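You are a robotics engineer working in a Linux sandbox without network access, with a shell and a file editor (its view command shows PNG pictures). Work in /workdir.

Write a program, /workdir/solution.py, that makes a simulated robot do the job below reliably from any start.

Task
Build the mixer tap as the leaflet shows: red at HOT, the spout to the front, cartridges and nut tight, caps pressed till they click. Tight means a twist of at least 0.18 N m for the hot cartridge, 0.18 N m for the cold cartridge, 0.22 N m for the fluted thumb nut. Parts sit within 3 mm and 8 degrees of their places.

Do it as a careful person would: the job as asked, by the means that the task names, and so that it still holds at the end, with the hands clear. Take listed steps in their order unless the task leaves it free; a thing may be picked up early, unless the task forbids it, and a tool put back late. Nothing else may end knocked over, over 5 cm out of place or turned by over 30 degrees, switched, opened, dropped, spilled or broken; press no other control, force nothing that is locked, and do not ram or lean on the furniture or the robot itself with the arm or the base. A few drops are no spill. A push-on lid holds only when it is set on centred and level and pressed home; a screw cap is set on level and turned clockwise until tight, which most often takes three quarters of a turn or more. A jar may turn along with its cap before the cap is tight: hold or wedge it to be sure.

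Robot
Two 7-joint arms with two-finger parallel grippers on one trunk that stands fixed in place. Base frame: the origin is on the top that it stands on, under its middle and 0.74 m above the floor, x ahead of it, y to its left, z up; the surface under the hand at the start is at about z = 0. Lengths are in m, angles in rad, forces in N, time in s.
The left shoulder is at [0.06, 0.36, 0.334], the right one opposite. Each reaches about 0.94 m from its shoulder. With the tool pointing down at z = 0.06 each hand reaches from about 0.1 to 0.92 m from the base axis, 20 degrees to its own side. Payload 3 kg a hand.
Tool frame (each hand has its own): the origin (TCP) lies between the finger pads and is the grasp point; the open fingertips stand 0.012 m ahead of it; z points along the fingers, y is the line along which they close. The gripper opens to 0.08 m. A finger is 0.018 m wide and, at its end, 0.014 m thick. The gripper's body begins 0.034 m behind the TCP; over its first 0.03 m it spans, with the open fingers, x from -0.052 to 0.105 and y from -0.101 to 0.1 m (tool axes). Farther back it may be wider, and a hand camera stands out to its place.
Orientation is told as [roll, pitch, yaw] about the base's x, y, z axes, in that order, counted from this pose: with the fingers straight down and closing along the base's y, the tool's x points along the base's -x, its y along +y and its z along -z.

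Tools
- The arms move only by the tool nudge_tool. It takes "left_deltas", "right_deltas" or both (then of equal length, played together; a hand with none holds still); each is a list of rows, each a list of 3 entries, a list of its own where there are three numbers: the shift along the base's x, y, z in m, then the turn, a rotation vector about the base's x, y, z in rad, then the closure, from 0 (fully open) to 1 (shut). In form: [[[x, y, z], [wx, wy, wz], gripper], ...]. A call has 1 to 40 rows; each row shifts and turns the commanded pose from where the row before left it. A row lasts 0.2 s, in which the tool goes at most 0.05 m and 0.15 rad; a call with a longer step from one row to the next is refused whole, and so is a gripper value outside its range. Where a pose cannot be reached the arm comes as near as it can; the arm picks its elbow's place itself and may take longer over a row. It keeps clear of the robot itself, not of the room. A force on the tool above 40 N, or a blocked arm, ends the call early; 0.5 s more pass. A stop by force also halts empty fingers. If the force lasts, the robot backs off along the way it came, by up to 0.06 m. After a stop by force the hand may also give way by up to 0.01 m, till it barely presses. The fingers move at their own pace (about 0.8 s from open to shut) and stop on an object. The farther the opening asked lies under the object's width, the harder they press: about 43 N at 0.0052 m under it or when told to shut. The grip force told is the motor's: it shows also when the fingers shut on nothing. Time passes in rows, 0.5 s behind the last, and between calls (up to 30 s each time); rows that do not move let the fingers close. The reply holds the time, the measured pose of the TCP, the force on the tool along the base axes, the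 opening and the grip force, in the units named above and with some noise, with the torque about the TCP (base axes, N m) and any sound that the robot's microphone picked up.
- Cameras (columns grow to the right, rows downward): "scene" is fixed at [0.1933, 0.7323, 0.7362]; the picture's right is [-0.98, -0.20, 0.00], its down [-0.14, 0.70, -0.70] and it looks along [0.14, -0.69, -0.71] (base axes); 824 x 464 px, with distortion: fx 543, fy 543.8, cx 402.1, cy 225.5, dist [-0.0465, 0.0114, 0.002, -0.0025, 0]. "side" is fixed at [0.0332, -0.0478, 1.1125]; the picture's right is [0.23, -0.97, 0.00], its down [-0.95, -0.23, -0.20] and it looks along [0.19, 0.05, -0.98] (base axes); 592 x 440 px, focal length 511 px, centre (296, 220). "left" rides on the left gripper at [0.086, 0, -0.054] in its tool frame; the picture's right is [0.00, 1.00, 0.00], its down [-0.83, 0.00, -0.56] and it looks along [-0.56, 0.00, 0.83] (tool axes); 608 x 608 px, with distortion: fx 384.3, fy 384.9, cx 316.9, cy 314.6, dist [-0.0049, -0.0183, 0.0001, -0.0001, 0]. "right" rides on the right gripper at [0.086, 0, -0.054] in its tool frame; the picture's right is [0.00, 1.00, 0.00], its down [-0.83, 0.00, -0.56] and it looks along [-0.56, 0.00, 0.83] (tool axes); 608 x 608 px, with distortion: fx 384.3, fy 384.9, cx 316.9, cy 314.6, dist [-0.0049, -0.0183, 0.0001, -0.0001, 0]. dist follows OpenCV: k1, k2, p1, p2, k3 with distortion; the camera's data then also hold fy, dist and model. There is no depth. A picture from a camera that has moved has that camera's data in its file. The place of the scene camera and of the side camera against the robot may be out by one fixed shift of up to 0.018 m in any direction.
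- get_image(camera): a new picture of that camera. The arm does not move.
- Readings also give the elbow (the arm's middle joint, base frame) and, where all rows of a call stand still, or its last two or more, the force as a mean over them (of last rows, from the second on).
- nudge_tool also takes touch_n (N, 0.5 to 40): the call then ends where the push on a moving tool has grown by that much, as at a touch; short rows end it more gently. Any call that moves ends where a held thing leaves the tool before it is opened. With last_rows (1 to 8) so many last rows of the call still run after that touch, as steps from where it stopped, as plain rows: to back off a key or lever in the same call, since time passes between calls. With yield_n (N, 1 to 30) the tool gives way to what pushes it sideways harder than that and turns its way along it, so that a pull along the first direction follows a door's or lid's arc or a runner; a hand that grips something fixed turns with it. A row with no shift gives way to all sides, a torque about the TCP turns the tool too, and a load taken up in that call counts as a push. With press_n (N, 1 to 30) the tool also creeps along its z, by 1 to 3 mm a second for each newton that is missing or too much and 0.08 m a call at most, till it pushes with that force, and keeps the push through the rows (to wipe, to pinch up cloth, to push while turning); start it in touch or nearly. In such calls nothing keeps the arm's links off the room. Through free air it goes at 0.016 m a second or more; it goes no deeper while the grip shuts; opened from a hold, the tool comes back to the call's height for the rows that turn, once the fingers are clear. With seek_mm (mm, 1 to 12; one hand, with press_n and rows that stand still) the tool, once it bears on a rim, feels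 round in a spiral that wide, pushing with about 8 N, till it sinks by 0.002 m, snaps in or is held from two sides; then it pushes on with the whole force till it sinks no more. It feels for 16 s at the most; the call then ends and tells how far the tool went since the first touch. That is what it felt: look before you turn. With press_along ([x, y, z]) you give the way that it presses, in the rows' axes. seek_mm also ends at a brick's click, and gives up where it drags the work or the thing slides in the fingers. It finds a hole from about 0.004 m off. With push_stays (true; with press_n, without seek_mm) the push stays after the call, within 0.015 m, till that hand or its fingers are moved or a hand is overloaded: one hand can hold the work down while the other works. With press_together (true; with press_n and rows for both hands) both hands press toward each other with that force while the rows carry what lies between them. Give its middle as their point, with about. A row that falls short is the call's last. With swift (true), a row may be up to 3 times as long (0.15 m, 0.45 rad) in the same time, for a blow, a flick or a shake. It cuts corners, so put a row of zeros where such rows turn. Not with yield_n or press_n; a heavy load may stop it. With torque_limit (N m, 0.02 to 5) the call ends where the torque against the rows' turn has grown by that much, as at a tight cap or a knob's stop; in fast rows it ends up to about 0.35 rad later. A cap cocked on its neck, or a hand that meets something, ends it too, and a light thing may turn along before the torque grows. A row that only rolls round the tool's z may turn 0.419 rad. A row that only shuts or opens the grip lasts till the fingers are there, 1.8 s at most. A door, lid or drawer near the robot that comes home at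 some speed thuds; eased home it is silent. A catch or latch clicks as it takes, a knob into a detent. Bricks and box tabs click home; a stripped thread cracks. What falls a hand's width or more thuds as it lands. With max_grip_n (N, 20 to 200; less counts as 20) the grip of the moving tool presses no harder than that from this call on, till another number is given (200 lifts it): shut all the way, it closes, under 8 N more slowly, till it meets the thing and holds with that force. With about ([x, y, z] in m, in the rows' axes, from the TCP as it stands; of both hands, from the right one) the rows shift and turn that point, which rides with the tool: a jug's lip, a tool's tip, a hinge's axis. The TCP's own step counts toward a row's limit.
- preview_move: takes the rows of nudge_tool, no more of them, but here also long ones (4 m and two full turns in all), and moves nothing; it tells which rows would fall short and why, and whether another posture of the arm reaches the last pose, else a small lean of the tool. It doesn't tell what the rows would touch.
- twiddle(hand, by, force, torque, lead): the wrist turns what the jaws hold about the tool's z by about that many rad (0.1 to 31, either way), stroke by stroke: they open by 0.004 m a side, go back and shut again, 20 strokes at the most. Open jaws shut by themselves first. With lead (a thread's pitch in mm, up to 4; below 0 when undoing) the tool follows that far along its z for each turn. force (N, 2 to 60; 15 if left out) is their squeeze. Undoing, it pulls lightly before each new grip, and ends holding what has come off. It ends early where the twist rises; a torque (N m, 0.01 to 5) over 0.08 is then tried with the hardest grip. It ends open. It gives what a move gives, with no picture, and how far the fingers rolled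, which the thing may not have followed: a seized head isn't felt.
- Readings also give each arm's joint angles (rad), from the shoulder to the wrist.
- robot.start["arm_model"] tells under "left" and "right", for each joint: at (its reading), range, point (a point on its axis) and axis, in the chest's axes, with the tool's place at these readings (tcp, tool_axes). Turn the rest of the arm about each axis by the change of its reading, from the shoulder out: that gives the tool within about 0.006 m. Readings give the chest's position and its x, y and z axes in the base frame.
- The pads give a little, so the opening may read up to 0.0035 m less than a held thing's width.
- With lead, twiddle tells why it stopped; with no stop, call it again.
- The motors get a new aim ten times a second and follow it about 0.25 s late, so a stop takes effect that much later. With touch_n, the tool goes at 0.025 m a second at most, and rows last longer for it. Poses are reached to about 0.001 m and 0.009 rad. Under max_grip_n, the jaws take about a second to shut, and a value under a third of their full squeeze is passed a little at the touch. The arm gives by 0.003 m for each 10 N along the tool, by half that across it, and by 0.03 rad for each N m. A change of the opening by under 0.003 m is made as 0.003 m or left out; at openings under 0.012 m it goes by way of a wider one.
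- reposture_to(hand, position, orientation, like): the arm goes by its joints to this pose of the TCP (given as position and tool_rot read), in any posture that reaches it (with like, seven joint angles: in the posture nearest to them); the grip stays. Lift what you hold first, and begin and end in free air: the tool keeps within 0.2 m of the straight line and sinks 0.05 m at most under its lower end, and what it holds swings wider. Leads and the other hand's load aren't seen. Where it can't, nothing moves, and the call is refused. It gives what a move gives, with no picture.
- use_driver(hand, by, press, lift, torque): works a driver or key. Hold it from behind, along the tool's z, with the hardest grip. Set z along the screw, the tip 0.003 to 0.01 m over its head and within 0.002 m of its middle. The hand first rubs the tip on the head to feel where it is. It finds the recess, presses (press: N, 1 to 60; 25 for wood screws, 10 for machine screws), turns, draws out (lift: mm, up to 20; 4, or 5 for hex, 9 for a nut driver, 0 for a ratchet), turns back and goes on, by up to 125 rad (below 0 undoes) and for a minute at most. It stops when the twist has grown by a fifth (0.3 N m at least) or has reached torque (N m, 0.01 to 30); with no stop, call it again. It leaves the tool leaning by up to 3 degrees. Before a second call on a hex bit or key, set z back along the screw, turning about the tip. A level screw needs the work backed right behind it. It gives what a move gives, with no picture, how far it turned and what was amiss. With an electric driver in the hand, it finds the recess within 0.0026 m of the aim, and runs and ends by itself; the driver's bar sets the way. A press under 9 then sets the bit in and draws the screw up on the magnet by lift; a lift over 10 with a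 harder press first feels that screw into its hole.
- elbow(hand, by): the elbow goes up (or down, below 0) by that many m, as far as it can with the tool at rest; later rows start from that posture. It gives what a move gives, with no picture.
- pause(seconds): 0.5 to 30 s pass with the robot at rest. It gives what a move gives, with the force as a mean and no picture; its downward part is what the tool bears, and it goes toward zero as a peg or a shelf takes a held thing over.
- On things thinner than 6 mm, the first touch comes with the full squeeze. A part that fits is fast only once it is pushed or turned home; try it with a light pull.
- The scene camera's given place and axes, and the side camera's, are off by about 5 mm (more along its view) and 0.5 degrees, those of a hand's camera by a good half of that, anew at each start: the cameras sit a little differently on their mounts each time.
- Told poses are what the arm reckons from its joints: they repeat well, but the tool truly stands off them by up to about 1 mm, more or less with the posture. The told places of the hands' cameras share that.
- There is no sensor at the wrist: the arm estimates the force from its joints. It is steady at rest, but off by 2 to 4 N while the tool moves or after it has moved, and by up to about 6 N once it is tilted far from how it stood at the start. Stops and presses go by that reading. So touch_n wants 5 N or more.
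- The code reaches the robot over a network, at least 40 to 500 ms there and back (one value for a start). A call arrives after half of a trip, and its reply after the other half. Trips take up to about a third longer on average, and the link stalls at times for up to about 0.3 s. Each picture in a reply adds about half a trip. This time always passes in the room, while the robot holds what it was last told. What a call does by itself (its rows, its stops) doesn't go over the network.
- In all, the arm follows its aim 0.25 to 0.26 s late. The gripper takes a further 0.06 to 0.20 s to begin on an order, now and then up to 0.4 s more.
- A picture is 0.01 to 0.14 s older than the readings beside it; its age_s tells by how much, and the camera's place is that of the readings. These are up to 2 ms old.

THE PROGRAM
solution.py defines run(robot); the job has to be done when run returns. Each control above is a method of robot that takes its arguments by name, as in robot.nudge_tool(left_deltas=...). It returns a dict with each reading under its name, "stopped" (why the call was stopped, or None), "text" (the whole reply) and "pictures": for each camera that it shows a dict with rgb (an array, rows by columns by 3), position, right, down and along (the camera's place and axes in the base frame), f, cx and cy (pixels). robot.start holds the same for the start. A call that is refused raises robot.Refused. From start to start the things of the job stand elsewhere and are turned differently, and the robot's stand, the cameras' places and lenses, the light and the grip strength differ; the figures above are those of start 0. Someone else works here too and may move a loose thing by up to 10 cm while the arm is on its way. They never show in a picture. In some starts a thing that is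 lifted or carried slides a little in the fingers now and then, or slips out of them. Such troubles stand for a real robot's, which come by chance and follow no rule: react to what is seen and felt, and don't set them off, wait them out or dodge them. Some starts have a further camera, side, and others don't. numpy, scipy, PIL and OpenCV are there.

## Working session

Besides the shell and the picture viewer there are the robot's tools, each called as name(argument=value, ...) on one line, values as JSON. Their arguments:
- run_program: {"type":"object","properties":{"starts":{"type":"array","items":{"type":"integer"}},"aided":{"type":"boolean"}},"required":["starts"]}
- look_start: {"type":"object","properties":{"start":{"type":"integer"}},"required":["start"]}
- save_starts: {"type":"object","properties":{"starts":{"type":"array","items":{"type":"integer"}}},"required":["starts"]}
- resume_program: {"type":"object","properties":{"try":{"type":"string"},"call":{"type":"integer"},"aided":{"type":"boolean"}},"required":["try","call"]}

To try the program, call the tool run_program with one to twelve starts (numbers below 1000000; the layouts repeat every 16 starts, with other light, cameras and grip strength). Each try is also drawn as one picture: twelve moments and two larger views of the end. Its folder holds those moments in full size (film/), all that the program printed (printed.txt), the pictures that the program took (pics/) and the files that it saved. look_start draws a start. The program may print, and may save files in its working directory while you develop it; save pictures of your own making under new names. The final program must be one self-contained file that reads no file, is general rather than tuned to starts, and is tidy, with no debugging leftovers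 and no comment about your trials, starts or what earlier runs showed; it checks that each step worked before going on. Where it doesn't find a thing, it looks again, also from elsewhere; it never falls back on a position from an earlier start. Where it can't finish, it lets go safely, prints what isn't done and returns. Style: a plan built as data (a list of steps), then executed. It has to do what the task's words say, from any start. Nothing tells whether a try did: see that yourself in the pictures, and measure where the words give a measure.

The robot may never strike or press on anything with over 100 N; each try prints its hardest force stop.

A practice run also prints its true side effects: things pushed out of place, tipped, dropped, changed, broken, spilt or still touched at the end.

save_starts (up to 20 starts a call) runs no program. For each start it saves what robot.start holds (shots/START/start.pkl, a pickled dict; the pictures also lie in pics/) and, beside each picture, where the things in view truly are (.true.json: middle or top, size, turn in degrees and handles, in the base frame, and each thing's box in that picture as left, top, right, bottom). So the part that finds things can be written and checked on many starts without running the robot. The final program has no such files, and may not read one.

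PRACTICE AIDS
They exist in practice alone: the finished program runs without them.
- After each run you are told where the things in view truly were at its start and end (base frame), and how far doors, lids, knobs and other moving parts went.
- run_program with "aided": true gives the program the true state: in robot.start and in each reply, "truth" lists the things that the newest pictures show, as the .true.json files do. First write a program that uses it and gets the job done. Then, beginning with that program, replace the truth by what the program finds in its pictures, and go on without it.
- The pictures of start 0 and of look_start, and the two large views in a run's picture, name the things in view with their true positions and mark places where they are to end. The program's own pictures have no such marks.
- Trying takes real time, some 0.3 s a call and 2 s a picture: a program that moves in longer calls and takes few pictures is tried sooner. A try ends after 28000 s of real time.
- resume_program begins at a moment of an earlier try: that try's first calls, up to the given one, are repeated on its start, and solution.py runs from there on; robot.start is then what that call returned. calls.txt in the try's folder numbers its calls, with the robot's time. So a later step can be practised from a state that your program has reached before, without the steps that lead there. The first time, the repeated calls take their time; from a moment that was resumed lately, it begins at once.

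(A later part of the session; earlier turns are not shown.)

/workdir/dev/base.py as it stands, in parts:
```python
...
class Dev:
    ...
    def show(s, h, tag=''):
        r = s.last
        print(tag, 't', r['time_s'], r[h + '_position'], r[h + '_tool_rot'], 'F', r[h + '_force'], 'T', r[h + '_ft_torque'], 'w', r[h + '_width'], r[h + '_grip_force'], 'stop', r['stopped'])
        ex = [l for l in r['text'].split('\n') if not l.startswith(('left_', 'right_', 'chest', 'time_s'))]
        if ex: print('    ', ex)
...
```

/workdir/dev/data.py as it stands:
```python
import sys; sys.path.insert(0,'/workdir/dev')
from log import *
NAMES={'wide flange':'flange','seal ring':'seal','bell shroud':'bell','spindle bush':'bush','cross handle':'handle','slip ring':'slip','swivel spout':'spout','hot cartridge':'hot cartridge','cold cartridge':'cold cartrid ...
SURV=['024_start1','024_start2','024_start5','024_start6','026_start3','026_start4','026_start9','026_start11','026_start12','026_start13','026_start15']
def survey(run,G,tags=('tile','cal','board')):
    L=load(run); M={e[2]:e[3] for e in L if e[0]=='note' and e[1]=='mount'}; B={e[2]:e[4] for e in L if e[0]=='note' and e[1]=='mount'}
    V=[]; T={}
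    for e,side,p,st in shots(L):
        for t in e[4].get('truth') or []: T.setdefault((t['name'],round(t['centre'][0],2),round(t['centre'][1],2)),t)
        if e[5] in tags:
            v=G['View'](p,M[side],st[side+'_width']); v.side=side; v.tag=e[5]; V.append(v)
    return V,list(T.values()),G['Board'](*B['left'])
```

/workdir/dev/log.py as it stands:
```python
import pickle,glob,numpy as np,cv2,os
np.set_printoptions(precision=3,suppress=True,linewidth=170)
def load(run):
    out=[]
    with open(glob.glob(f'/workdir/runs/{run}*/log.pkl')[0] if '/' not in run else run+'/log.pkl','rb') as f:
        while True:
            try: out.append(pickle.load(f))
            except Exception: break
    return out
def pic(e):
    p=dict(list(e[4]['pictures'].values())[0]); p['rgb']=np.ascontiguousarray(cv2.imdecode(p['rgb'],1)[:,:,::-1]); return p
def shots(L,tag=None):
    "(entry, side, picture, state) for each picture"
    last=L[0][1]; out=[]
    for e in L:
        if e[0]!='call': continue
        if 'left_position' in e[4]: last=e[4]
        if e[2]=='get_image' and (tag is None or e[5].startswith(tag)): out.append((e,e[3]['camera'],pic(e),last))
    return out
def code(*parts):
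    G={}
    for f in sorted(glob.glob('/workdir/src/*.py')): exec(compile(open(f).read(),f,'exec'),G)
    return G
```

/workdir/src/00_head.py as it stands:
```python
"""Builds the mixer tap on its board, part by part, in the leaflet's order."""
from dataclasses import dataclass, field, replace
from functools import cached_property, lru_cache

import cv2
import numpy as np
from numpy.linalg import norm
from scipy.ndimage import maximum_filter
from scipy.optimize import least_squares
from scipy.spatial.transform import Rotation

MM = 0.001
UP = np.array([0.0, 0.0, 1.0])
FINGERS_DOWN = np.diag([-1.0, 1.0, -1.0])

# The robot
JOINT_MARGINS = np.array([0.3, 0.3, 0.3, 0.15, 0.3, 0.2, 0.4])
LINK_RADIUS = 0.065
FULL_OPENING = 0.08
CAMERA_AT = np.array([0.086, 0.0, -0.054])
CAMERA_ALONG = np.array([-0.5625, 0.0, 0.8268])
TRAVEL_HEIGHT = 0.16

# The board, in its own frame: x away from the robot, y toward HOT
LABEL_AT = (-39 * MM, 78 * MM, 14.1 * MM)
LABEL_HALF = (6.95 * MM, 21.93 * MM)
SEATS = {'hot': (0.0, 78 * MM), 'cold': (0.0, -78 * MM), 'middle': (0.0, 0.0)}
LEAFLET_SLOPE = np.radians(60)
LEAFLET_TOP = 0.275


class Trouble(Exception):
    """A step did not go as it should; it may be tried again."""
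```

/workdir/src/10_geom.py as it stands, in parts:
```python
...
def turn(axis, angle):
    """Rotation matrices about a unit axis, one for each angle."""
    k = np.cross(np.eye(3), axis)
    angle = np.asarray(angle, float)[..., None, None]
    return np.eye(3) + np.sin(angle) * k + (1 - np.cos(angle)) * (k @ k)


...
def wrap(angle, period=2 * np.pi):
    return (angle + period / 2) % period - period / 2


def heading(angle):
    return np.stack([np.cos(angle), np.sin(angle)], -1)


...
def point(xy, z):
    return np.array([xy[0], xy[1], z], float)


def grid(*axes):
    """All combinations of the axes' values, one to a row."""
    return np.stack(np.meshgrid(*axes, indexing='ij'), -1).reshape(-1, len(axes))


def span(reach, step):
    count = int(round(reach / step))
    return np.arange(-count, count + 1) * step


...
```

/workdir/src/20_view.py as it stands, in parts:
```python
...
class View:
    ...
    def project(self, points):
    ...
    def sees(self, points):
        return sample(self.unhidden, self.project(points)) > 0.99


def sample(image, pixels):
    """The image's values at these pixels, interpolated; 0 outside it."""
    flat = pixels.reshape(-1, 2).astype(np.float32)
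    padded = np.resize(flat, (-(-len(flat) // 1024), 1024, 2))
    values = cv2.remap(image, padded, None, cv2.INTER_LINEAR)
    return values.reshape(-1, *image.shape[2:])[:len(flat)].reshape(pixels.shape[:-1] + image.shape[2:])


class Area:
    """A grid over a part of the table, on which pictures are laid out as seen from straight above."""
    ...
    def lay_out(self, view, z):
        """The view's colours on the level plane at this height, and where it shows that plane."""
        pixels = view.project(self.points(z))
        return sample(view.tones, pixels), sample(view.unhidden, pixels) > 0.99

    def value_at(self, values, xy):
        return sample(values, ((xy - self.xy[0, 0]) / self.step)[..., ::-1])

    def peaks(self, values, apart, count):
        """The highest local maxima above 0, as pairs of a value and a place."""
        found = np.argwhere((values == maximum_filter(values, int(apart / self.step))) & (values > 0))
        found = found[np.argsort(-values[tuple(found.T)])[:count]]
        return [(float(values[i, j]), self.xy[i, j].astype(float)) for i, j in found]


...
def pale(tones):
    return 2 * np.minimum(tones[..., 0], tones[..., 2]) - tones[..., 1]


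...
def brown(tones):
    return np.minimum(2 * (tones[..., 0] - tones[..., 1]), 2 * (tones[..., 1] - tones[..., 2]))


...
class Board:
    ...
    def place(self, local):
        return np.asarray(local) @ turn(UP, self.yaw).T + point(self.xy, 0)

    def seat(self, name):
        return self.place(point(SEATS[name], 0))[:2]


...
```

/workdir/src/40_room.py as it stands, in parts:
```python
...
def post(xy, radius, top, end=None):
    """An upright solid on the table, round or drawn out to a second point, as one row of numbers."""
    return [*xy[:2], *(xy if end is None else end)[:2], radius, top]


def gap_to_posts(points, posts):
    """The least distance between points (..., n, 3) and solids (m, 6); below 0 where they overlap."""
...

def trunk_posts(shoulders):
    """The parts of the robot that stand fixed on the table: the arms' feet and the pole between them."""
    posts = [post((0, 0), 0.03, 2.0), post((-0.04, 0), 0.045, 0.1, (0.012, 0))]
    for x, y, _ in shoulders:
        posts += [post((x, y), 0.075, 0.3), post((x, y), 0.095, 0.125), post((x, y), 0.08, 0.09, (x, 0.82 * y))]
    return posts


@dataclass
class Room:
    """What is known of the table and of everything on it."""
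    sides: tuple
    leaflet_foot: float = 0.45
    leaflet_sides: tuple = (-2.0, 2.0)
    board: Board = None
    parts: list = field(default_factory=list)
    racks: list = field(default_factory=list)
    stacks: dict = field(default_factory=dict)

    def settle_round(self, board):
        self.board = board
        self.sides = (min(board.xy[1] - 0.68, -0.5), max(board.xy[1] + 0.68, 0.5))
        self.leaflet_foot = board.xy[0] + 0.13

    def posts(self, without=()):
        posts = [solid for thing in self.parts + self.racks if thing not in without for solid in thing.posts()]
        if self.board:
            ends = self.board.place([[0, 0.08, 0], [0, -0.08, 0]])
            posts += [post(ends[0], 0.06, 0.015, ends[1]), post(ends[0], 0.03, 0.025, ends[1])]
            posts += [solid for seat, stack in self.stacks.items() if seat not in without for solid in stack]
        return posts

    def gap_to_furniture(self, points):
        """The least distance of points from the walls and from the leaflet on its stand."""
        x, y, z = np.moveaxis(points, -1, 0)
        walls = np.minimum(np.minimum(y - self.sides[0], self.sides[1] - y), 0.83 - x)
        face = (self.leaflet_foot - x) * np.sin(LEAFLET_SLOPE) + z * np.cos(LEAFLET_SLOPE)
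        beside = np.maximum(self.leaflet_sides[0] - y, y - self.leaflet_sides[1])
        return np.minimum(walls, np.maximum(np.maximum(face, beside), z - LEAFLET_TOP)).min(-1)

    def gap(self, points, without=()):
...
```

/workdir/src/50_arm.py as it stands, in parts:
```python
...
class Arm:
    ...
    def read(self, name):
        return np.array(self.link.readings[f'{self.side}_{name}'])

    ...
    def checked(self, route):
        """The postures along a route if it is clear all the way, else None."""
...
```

View /workdir/tmp/m.png

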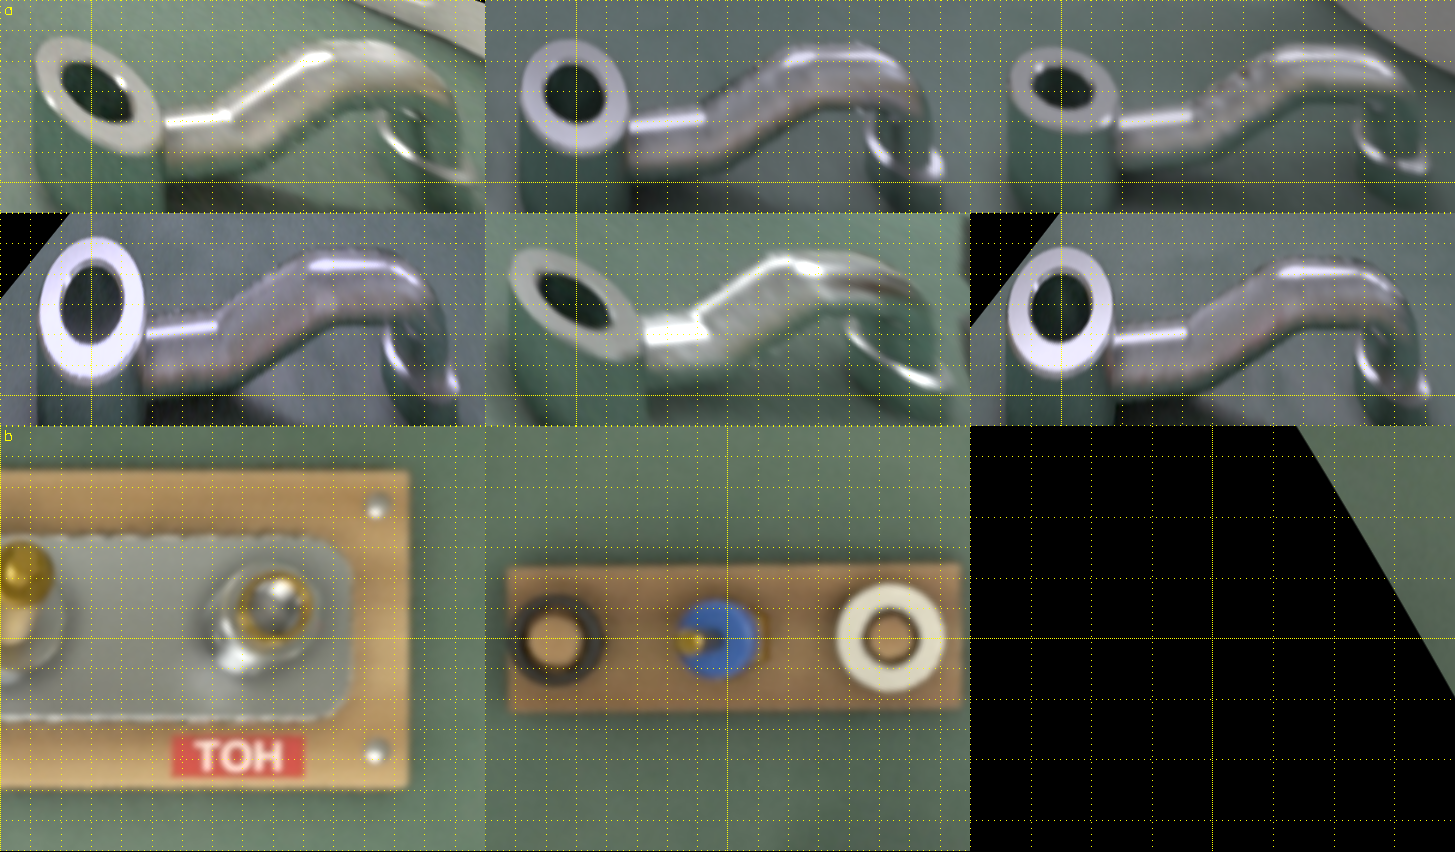

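```bash
cd /workdir && cat > src/30_parts.py <<'E'
# ---------------------------------------------------------------- the parts

@dataclass(frozen=True, eq=False)
class Kind:
    """A kind of part. Lengths are in mm, heights count from its foot, and limbs run along its x."""
    name: str
    count: int
    radius: float
    height: float
    tint: Callable      # the colour in which its upper face stands out
    face: float         # the height of that face
    bands: tuple        # pairs of radii: one on the face, one off it
    rims: tuple         # radius and height of its sharp round edges
    grip: tuple         # the lowest and highest place of the grasp point
    width: float        # what the jaws read on it
    racked: float = 0   # the height of its foot where it comes on a rack
    limbs: int = 0      # how many stand out round it, evenly spaced
    limb: tuple = ()    # distance, height and radius along one of them
    flats: int = 0      # how many flats it has for the jaws

    def limb_points(self, aside, lift):
        """Points along every limb, moved by these shares of its radius, and the way that each limb runs."""
        path = np.array(self.limb, float)
        along = np.linspace(path[0, 0], path[-1, 0], 24 // self.limbs)
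        height, radius = (np.interp(along, path[:, 0], path[:, i]) for i in (1, 2))
        points = np.c_[along, aside * radius, height + lift * radius] * MM
        ways = np.gradient(points, axis=0)
        turns = turn(UP, np.arange(self.limbs) * 2 * np.pi / self.limbs)
        return [np.vstack(v @ turns.swapaxes(1, 2)) for v in (points, ways / norm(ways, axis=1)[:, None])]


def cartridge(name, tint):
    return Kind(name, 1, 14.5, 56.5, tint, 30, ((8.5, 18),), ((4, 55.4), (12, 30.2)), (25, 31), 24, racked=6, flats=6)


def cap(name, tint):
    return Kind(name, 1, 11, 12, tint, 10, ((8, 14.5), (1, 14.5)), ((11, 10),), (8, 18), 20.7)


KINDS = {kind.name: kind for kind in (
    Kind('spout', 1, 18, 32, pale, 31.5, ((13, 6), (15.5, 21)), ((9.4, 30.6), (18, 30.6), (10.6, 32)), (34, 37), 35.7,
         limbs=1, limb=((22, 14.5, 7.5), (45, 17, 7.5), (72, 36, 7.5), (95, 38, 7.5))),
    Kind('handle', 2, 15, 14, pale, 13, ((10.5, 5.5),), ((8, 13), (13.6, 12), (12, 14)), (8, 17), 30,
         limbs=4, limb=((16.5, 7, 3.7), (20.5, 7, 3.7), (23.5, 7, 5), (26, 7, 5))),
    cartridge('hot cartridge', red),
    cartridge('cold cartridge', blue),
    Kind('flange', 2, 26, 10, pale, 9.5, ((18, 13), (22, 27.5)), ((15.6, 9.7), (24.6, 9.2)), (8, 17), 49.8),
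    Kind('slip ring', 2, 17, 5, pale, 5, ((12.5, 6), (14.5, 20)), ((9.4, 4.4), (17, 4.8)), (6, 16), 32.5, racked=24),
    Kind('seal', 2, 15.2, 5.5, dark, 4, ((13.3, 5.5), (13.3, 18.5)), ((15.2, 2.5), (11.6, 3.6)), (6, 16), 29.4,
         racked=24),
    Kind('bell', 2, 20.5, 43, pale, 42, ((7.5, 2), (14.5, 22)), ((4.8, 43), (19.2, 40), (16, 43)), (38, 44), 39.3),
    Kind('bush', 2, 7.5, 12.5, pale, 12, ((6, 2), (6, 10.5)), ((4.4, 12), (7.5, 12)), (8, 18), 14.1),
    cap('red cap', red),
    cap('blue cap', blue),
    Kind('nut', 1, 17, 20.5, pale, 15, ((11, 20), (2, 20)), ((16.5, 13.5), (12.8, 17.5)), (16, 20), 33))}


@dataclass(eq=False)
class Part:
    kind: Kind
    foot: np.ndarray
    yaw: float = 0.0
    score: float = 0.0

    def posts(self):
        kind, z = self.kind, self.foot[2]
        if kind.flats:
            return [post(self.foot, kind.radius * MM, z + kind.face * MM), post(self.foot, 4.5 * MM, z + kind.height * MM)]
        posts = [post(self.foot, kind.radius * MM, z + kind.height * MM)]
        for i in range(kind.limbs):
            way = MM * heading(self.yaw + i * 2 * np.pi / kind.limbs)
            for (start, _, _), (end, height, radius) in zip(kind.limb, kind.limb[1:]):
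                end += 15 * (end > 90)
                posts.append(post(self.foot[:2] + start * way, radius * MM, z + (height + radius) * MM,
                                  self.foot[:2] + end * way))
        return posts


@dataclass(eq=False)
class Rack:
    xy: np.ndarray
    yaw: float

    def posts(self):
        along, across = heading(self.yaw), heading(self.yaw + np.pi / 2)
        posts = [post(self.xy + aside * across - 0.068 * along, 0.009, RACK_TOP, self.xy + aside * across + 0.068 * along)
                 for aside in (-0.016, 0, 0.016)]
        return posts + [post(self.xy + end * along, 0.0125, 0.024) for end in (-0.054, 0.054)]

    def holds(self, xy):
        return min(norm(self.xy + place * heading(self.yaw) - xy[:2]) for place in (-0.054, 0, 0.054)) < 0.012


# ---------------------------------------------------------------- finding things

def steepness(view, points):
    """The weight of a view at these points: the more, the more steeply it looks down on them."""
    rays = points - view.origin.astype(points.dtype)
    return (rays[..., 2] ** 2 / np.sum(rays ** 2, -1)) ** 3


def contrast(kind, on, off):
    """How well points on a part stand out from points off it, from -1 to 1."""
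    return np.clip((on - off) / (0.3 if kind.tint is red else 0.15), -1, 1)


def face_map(views, area, kind, foot):
    """For each place in the area, how much it looks like this kind's face; and whether any view shows it."""
    z, (rows, columns) = foot + kind.face * MM, area.xy.shape[:2]
    margin = int(np.max(kind.bands) * MM / area.step) + 1
    ways = heading(np.arange(16) * np.pi / 8 + 0.1) * MM / area.step
    total, weight = 0, 0
    for view in views:
        tones, seen = area.lay_out(view, z)
        values = np.pad(kind.tint(tones), margin)

        def ring(radius):
            return [values[i:i + rows, j:j + columns] for i, j in np.rint(margin + ways * radius).astype(int)]

        score = np.min([sum(contrast(kind, *pair) for pair in zip(ring(on), ring(off))) for on, off in kind.bands], 0)
        share = cv2.erode(seen.astype(np.uint8), np.ones((2 * margin - 3,) * 2)) * steepness(view, area.points(z))
        total, weight = total + share * score / len(ways), weight + share
    return total / (weight + 0.01), weight > 0.1


def limb_fit(views, kind, foot):
    """The turn at which limbs show best round a face, and how well they show."""
    yaws = np.arange(0, 2 * np.pi / kind.limbs, 0.02)
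    turns = turn(UP, yaws).swapaxes(1, 2)
    middle, left, right = (kind.limb_points(aside, lift)[0] @ turns + foot for aside, lift in ((0, 0.5), (2, 0), (-2, 0)))
    total, weight = 0, 0
    for view in views:
        on, *off = (kind.tint(sample(view.tones, view.project(points))) for points in (middle, left, right))
        share = (view.sees(left) & view.sees(right)) * steepness(view, middle)
        total, weight = total + np.sum(share * contrast(kind, on, np.maximum(*off)), 1), weight + share.sum(1)
    scores = total / (weight + 0.5)
    near_best = np.clip(scores - 0.8 * scores.max(), 0, None)
    return np.angle(near_best @ np.exp(1j * kind.limbs * yaws)) / kind.limbs, scores.max()


def spindle_shows(views, kind, foot):
    """How well a brass spindle shows over the middle of a coloured face."""
    tip = foot + UP * (kind.height - 2) * MM
    collar = foot + np.c_[8.5 * heading(np.arange(8) * np.pi / 4), np.full(8, kind.face)] * MM
    scores = [np.median(contrast(kind, *(kind.tint(sample(view.tones, view.project(p))) for p in (collar, tip))))
              + np.clip(brown(sample(view.tones, view.project(tip))) / 0.1, -1, 0)
              for view in views if view.sees(tip)]
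    return np.median(scores) if scores else 0.0


def candidates(views, area, kind, foot, allowed=True):
    """Places in the area that look like an upright part of this kind with its foot at that height."""
    scores, _ = face_map(views, area, kind, foot)
    parts = []
    for score, xy in area.peaks(scores * allowed, 0.02, 40):
        if score > 0.55:
            part = Part(kind, point(xy, foot), score=score)
            if kind.limbs:
                part.yaw, shown = limb_fit(views, kind, part.foot)
                part.score = min(score, shown + 0.3)
            if kind.flats:
                part.score = min(score, spindle_shows(views, kind, part.foot) + 0.3)
            parts.append(part)
    return sorted(parts, key=lambda part: -part.score)


def blend(views, area, z, tint):
    """One tint on a level plane, from all views together."""
    total, weight = 0, 1e-9
    for view in views:
        tones, seen = area.lay_out(view, z)
        share = seen * steepness(view, area.points(z))
        total, weight = total + share * tint(tones), weight + share
    return total / weight


def find_racks(views, area, allowed):
    """The wooden racks, as oblongs of brown."""
    wood = np.where(allowed, np.clip(blend(views, area, RACK_TOP, brown) / 0.1, 0, 1), 0).astype(np.float32)
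    offsets = span(0.09, area.step)
    yaws = np.arange(0, np.pi, np.pi / 60)
    scores = []
    for yaw in yaws:
        along, across = abs(grid(offsets, offsets) @ heading(np.array([yaw, yaw + np.pi / 2])).T).T
        inside, near = (along < 0.075) & (across < 0.024), (along < 0.085) & (across < 0.034)
        edge = inside & ((along > 0.07) | (across > 0.015))
        kernel = edge / edge.sum() - (near & ~inside) / (near & ~inside).sum()
        scores.append(cv2.filter2D(wood, -1, kernel.reshape(len(offsets), -1)))
    best = np.argmax(scores, 0).astype(np.float32)
    return [Rack(xy, yaws[int(round(float(area.value_at(best, xy))))])
            for score, xy in area.peaks(np.max(scores, 0), 0.09, 2) if score > 0.55]


def find_leaflet(views, board):
    """The two ends of the foot of the leaflet, which stands behind the board; None where it doesn't show."""
    area = Area(board.xy + [0.25, 0], (0.17, 0.55), 2 * MM)
    paleness = blend(views, area, 0.0, lambda tones: tones[..., 0] + pale(tones))
    paper = (paleness > np.median(paleness[:40]) + 0.6).astype(np.uint8)
    paper = cv2.morphologyEx(paper, cv2.MORPH_CLOSE, np.ones((5, 5)))
    count, labels, stats, _ = cv2.connectedComponentsWithStats(paper)
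    if count < 2 or stats[1:, cv2.CC_STAT_AREA].max() < 3000:
        return None
    paper = labels == 1 + stats[1:, cv2.CC_STAT_AREA].argmax()
    columns = np.flatnonzero(paper.any(0))
    x, y = area.xy[paper.argmax(0)[columns], columns].T
    half = len(x) // 3
    slope = np.median((x[half:] - x[:-half]) / (y[half:] - y[:-half]))
    offset = np.median(x - slope * y)
    on_foot = y[x - slope * y - offset < 0.008]
    return np.array([[offset + slope * end, end] for end in (on_foot.min(), on_foot.max())], float)


E
python - <<'E'
s=open('/workdir/src/00_head.py').read()
s=s.replace("from functools import cached_property, lru_cache\n","from functools import cached_property, lru_cache\nfrom typing import Callable\n")
s=s.replace("LEAFLET_SLOPE","BOARD_HALF = (55 * MM, 136 * MM)\nRACK_TOP = 18 * MM\nLEAFLET_SLOPE",1)
open('/workdir/src/00_head.py','w').write(s)
s=open('/workdir/src/40_room.py').read()
a=s.index("def trunk_posts")
s=s[:a]+'''def trunk_posts(shoulders):
    """The parts of the robot that stand fixed on the table: the pole, its mount and the arms' feet."""
    posts = [post((-0.01, 0), 0.035, 2.0), post((-0.04, 0), 0.05, 0.1, (0.002, 0))]
    for x, y, _ in shoulders:
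        posts += [post((x, y), 0.075, 0.3), post((x, y), 0.09, 0.125), post((x, y), 0.1, 0.07, (x - 0.1, y))]
    return posts


@dataclass
class Room:
    """What is known of the table and of everything on it."""
    sides: tuple
    leaflet: np.ndarray
    shoulders: list = field(default_factory=list)
    board: Board = None
    parts: list = field(default_factory=list)
    racks: list = field(default_factory=list)
    stacks: dict = field(default_factory=dict)

    def settle_round(self, board):
        self.board = board
        self.sides = (min(board.xy[1] - 0.7, -0.5), max(board.xy[1] + 0.7, 0.5))
        self.leaflet = board.xy + [[0.13, -0.6], [0.13, 0.6]]
        self.stacks = {seat: [post(board.seat(seat), 0.017, 0.052)] for seat in SEATS}
        self.stacks['middle'].append(post(board.seat('middle'), 0.009, 0.094))

    def posts(self, without=()):
        posts = [solid for thing in self.parts + self.racks if thing not in without for solid in thing.posts()]
        if self.board:
            for x, radius, top, y in ((-44, 11, 14, 128), (44, 11, 14, 128), (0, 45, 14, 92), (0, 30, 24, 84)):
                start, end = self.board.place(MM * np.array([[x, y, 0], [x, -y, 0]]))
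                posts.append(post(start, radius * MM, top * MM, end))
            posts += [solid for seat, stack in self.stacks.items() if seat not in without for solid in stack]
        return posts

    def gap_to_furniture(self, points):
        """The least distance of points from the walls and from the leaflet on its stand."""
        x, y, z = np.moveaxis(points, -1, 0)
        walls = np.minimum(np.minimum(y - self.sides[0], self.sides[1] - y), 0.83 - x)
        length = norm(self.leaflet[1] - self.leaflet[0])
        way, (dx, dy) = (self.leaflet[1] - self.leaflet[0]) / length, np.moveaxis(points[..., :2] - self.leaflet[0], -1, 0)
        along, before = dx * way[0] + dy * way[1], dy * way[0] - dx * way[1]
        face = (before - 0.004) * np.sin(LEAFLET_SLOPE) + z * np.cos(LEAFLET_SLOPE)
        beside = np.maximum(-along, along - length) - 0.01
        return np.minimum(walls, np.maximum(np.maximum(face, beside), z - LEAFLET_TOP)).min(-1)

    def gap(self, points, without=()):
        posts = np.reshape(self.posts(without), (-1, 6))
        low, high = (f(points.reshape(-1, 3), 0) for f in (np.min, np.max))
        near = np.all((posts[:, :2] > low[:2] - 0.3) & (posts[:, :2] < high[:2] + 0.3), 1) & (posts[:, 5] > low[2] - 0.04)
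        return np.minimum(np.minimum(gap_to_posts(points, posts[near]), self.gap_to_furniture(points)), 0.04)

    def open_table(self, area):
        """Where in an area the bare table lies, off the board, the leaflet and the robot."""
        points = area.points(0.0)[..., None, :]
        on_board = abs((points[..., 0, :] - point(self.board.xy, 0)) @ turn(UP, self.board.yaw))[..., :2] < BOARD_HALF
        return (~on_board.all(-1) & (self.gap_to_furniture(points) > 0) & (points[..., 0, 0] > -0.03)
                & (gap_to_posts(points, trunk_posts(self.shoulders)) > -0.01))

    def take_stock(self, views, area, wanted):
        """Replaces what is known of the loose things in an area by what the views show there."""
        coarse = Area(area.xy.mean((0, 1)), np.ptp(area.xy, (0, 1)) / 2, 3 * MM)
        covered = face_map(views, coarse, KINDS['flange'], 0.0)[1].astype(np.float32)
        self.parts = [part for part in self.parts if coarse.value_at(covered, part.foot[:2]) < 0.5]
        racks = find_racks(views, coarse, self.open_table(coarse))
        if len(racks) < 2:
            racks += [old for old in self.racks if coarse.value_at(covered, old.xy) < 0.5
                      and all(norm(old.xy - new.xy) > 0.12 for new in racks)]
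        self.racks = racks
        allowed, found = self.open_table(area), []
        for kind in wanted:
            found += candidates(views, area, kind, 0.0, allowed)
            if kind.racked:
                found += [part for part in candidates(views, area, kind, kind.racked * MM, allowed)
                          if any(rack.holds(part.foot) for rack in racks)]
        for part in sorted(found, key=self.likelihood, reverse=True):
            taken = any(norm((part.foot - other.foot)[:2]) < (part.kind.radius + other.kind.radius - 5) * MM
                        for other in self.parts)
            if self.likelihood(part) > 0.72 and not taken and len(self.of_kind(part.kind)) < wanted[part.kind]:
                part.yaw += sum(rack.yaw for rack in racks if rack.holds(part.foot))
                self.parts.append(part)

    def likelihood(self, part):
        """A find's score, weighed by where it lies and by how much of the part was checked."""
        on_rack = gap_to_posts(part.foot[None] * [1, 1, 0], [s for rack in self.racks for s in rack.posts()]) < 0
        if part.foot[2] > 0:
            return part.score + 0.15
        return 0.0 if on_rack else part.score + 0.12 * bool(part.kind.limbs) - 0.1 * bool(part.kind.racked)

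    def of_kind(self, kind):
        return [part for part in self.parts if part.kind is kind]


'''
open('/workdir/src/40_room.py','w').write(s)
E
cat > tmp/t9.py <<'E'
import sys,time; sys.path.insert(0,'/workdir/dev')
from data import *; from mont import mont
G=code(); globals().update(G)
NM={'slip':'slip ring','cap':'red cap'}
for run in SURV:
    V,T,B=survey(run,G,('tile',)); t0=time.time()
    room=Room((-.5,.5),None,[np.array([.06,.36,.334]),np.array([.06,-.36,.334])]); room.settle_round(B)
    lf=find_leaflet(V,B); room.leaflet=lf
    room.take_stock(V,Area([.33,B.xy[1]],(.36,.66),1.5*MM),{k:k.count for k in KINDS.values()})
    bad=[]; ye=[]; err=0
    for t in T:
        k=NM.get(NAMES[t['name']],NAMES[t['name']]); c=np.array(t['centre'][:2]); a=np.radians(t['yaw'])
        if k=='spout': c=c+.05*np.array([-np.sin(a),np.cos(a)]); a-=np.pi/2
        ps=[p for p in room.parts if p.kind.name==k and norm(p.foot[:2]-c)<.006]
        if not ps: bad.append((k,c)); continue
        p=ps[0]; err=max(err,norm(p.foot[:2]-c))
        if p.kind.limbs or p.kind.flats: ye.append(round(float(np.degrees(wrap(p.yaw-a,2*np.pi/(p.kind.limbs or 6))))))
    print(run,round(time.time()-t0,1),len(room.parts),len(room.racks),'bad',bad,'err',round(err*1000,1),'yaw',ye,(lf-B.xy).round(2).tolist(),[(p.kind.name,round(float(room.likelihood(p)),2)) for p in room.parts[-2:]])
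E
python tmp/t9.py
```

```text
024_start1 7.1 18 2 bad [] err 5.7 yaw [0, 0, 3, 0, 1] [[0.23, -0.19], [0.27, 0.23]] [('bell', 0.99), ('red cap', 0.97)]
024_start2 6.7 18 2 bad [] err 4.1 yaw [0, 0, -1, 1, 1] [[0.23, -0.14], [0.24, 0.27]] [('red cap', 0.99), ('bell', 0.99)]
024_start5 6.3 18 2 bad [] err 3.3 yaw [-1, 0, 0, -1, 0] [[0.24, -0.25], [0.21, 0.17]] [('nut', 0.99), ('bell', 0.98)]
024_start6 6.7 18 2 bad [] err 3.3 yaw [0, 1, 0, 1, 0] [[0.25, -0.12], [0.22, 0.29]] [('flange', 0.99), ('red cap', 0.97)]
026_start3 6.5 18 2 bad [] err 3.1 yaw [-3, -1, 0, -1, 1] [[0.27, -0.26], [0.22, 0.16]] [('blue cap', 0.98), ('bell', 0.94)]
026_start4 6.6 18 2 bad [] err 5.8 yaw [0, -1, 0, 0, -1] [[0.23, -0.23], [0.22, 0.19]] [('bell', 0.99), ('red cap', 0.98)]
026_start9 5.5 18 2 bad [] err 5.0 yaw [1, 0, 0, 1, 0] [[0.2, -0.08], [0.27, 0.33]] [('nut', 0.99), ('red cap', 0.98)]
026_start11 6.8 18 2 bad [] err 4.1 yaw [0, 0, 1, 1, 1] [[0.22, -0.25], [0.21, 0.17]] [('bush', 0.95), ('cold cartridge', 0.95)]
026_start12 6.2 18 2 bad [] err 3.3 yaw [0, 0, 2, -1, 0] [[0.22, -0.32], [0.15, 0.09]] [('red cap', 0.97), ('bush', 0.94)]
026_start13 6.1 18 2 bad [] err 2.9 yaw [1, 0, 0, -2, 1] [[0.21, -0.24], [0.26, 0.17]] [('nut', 0.99), ('bell', 0.99)]
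026_start15 7.1 18 2 bad [] err 3.3 yaw [0, -1, -1, 0, 2] [[0.24, -0.27], [0.2, 0.15]] [('blue cap', 0.98), ('nut', 0.97)]
```

```bash
cd /workdir; ls -la . src dev tmp | head -120; wc -l src/*.py
```

```text
.:
total 68
drwxr-xr-x  9 agent agent  4096 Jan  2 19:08 .
drwxr-xr-x 22 root  root   4096 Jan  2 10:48 ..
drwxr-xr-x  2 agent agent  4096 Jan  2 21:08 dev
drwxr-xr-x  2 agent agent  4096 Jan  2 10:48 pics
drwxr-xr-x 38 agent agent  4096 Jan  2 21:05 runs
drwxr-xr-x 18 agent agent  4096 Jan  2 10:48 shots
-rw-r--r--  1 agent agent 32567 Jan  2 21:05 solution.py
drwxr-xr-x  2 agent agent  4096 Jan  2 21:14 src
drwxr-xr-x  3 agent agent  4096 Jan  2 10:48 start0
drwxr-xr-x  2 agent agent  4096 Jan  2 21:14 tmp

dev:
total 128
drwxr-xr-x 2 agent agent 4096 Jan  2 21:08 .
drwxr-xr-x 9 agent agent 4096 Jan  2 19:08 ..
-rw-r--r-- 1 agent agent 2820 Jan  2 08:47 ba.py
-rw-r--r-- 1 agent agent 2446 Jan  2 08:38 base.py
-rw-r--r-- 1 agent agent 1004 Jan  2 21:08 data.py
-rw-r--r-- 1 agent agent  986 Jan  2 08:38 e1.py
-rw-r--r-- 1 agent agent 1278 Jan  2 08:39 e2.py
-rw-r--r-- 1 agent agent  900 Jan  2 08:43 e3.py
-rw-r--r-- 1 agent agent 1796 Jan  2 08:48 e4.py
-rw-r--r-- 1 agent agent  455 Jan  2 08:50 e5.py
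-rw-r--r-- 1 agent agent 2413 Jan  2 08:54 e6.py
-rw-r--r-- 1 agent agent 1964 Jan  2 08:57 e7.py
-rw-r--r-- 1 agent agent  768 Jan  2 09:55 e8.py
-rw-r--r-- 1 agent agent 1460 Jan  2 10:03 edges.py
-rw-r--r-- 1 agent agent 1063 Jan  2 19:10 fake.py
-rw-r--r-- 1 agent agent 1293 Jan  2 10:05 handfit.py
-rw-r--r-- 1 agent agent 3076 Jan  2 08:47 hough.py
-rw-r--r-- 1 agent agent 4232 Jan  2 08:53 kin.py
-rw-r--r-- 1 agent agent 1106 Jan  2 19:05 lay.py
-rw-r--r-- 1 agent agent  947 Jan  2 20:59 log.py
-rw-r--r-- 1 agent agent 2401 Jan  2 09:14 man.py
-rw-r--r-- 1 agent agent 2536 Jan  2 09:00 man2.py
-rwxr-xr-x 1 agent agent  156 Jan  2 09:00 mk.sh
-rw-r--r-- 1 agent agent  878 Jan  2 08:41 mont.py
-rw-r--r-- 1 agent agent 2015 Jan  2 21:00 probe_job.py
-rwxr-xr-x 1 agent agent  335 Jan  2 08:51 show.sh
-rw-r--r-- 1 agent agent 1178 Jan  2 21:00 spy.py
-rw-r--r-- 1 agent agent 1696 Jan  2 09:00 st0.py
-rw-r--r-- 1 agent agent 2530 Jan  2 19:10 survey_job.py
-rw-r--r-- 1 agent agent  227 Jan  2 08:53 truth.py
-rw-r--r-- 1 agent agent 2551 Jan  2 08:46 vis.py

src:
total 64
drwxr-xr-x 2 agent agent  4096 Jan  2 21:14 .
drwxr-xr-x 9 agent agent  4096 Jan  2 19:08 ..
-rw-r--r-- 1 agent agent  1131 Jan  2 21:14 00_head.py
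-rw-r--r-- 1 agent agent  6157 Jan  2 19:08 10_geom.py
-rw-r--r-- 1 agent agent  9389 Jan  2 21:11 20_view.py
-rw-r--r-- 1 agent agent 10432 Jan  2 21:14 30_parts.py
-rw-r--r-- 1 agent agent  7503 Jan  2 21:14 40_room.py
-rw-r--r-- 1 agent agent  9160 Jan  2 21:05 50_arm.py

tmp:
total 22520
drwxr-xr-x 2 agent agent    4096 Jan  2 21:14 .
drwxr-xr-x 9 agent agent    4096 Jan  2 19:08 ..
-rw-r--r-- 1 agent agent  646234 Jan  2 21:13 a.png
-rw-r--r-- 1 agent agent  367491 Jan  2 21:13 b.png
-rw-r--r-- 1 agent agent  807996 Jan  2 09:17 b1.png
-rw-r--r-- 1 agent agent  882285 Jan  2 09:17 b2.png
-rw-r--r-- 1 agent agent 1983158 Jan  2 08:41 c.png
-rw-r--r-- 1 agent agent   95061 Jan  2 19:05 lay.png
-rw-r--r-- 1 agent agent 3606782 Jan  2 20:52 log.pkl
-rw-r--r-- 1 agent agent 1014084 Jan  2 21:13 m.png
-rw-r--r-- 1 agent agent 3021420 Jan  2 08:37 scene0.png
-rw-r--r-- 1 agent agent 2011782 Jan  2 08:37 scene12.png
-rw-r--r-- 1 agent agent 2895053 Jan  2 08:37 scene6.png
-rw-r--r-- 1 agent agent 3194533 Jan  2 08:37 side0.png
-rw-r--r-- 1 agent agent 2457434 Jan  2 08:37 side9.png
-rw-r--r-- 1 agent agent     630 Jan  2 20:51 t1.py
-rw-r--r-- 1 agent agent    2010 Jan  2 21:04 t2.py
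-rw-r--r-- 1 agent agent     620 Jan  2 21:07 t3.py
-rw-r--r-- 1 agent agent     867 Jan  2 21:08 t4.py
-rw-r--r-- 1 agent agent     819 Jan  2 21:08 t5.py
-rw-r--r-- 1 agent agent    2587 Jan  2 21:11 t6.py
-rw-r--r-- 1 agent agent    1402 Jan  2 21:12 t7.py
-rw-r--r-- 1 agent agent    1841 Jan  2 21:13 t8.py
-rw-r--r-- 1 agent agent    1209 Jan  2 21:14 t9.py
-rw-r--r-- 1 agent agent     240 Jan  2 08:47 x_left.npy
-rw-r--r-- 1 agent agent     240 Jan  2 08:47 x_right.npy
   38 src/00_head.py
  146 src/10_geom.py
  209 src/20_view.py
  212 src/30_parts.py
  139 src/40_room.py
  197 src/50_arm.py
  941 total
```

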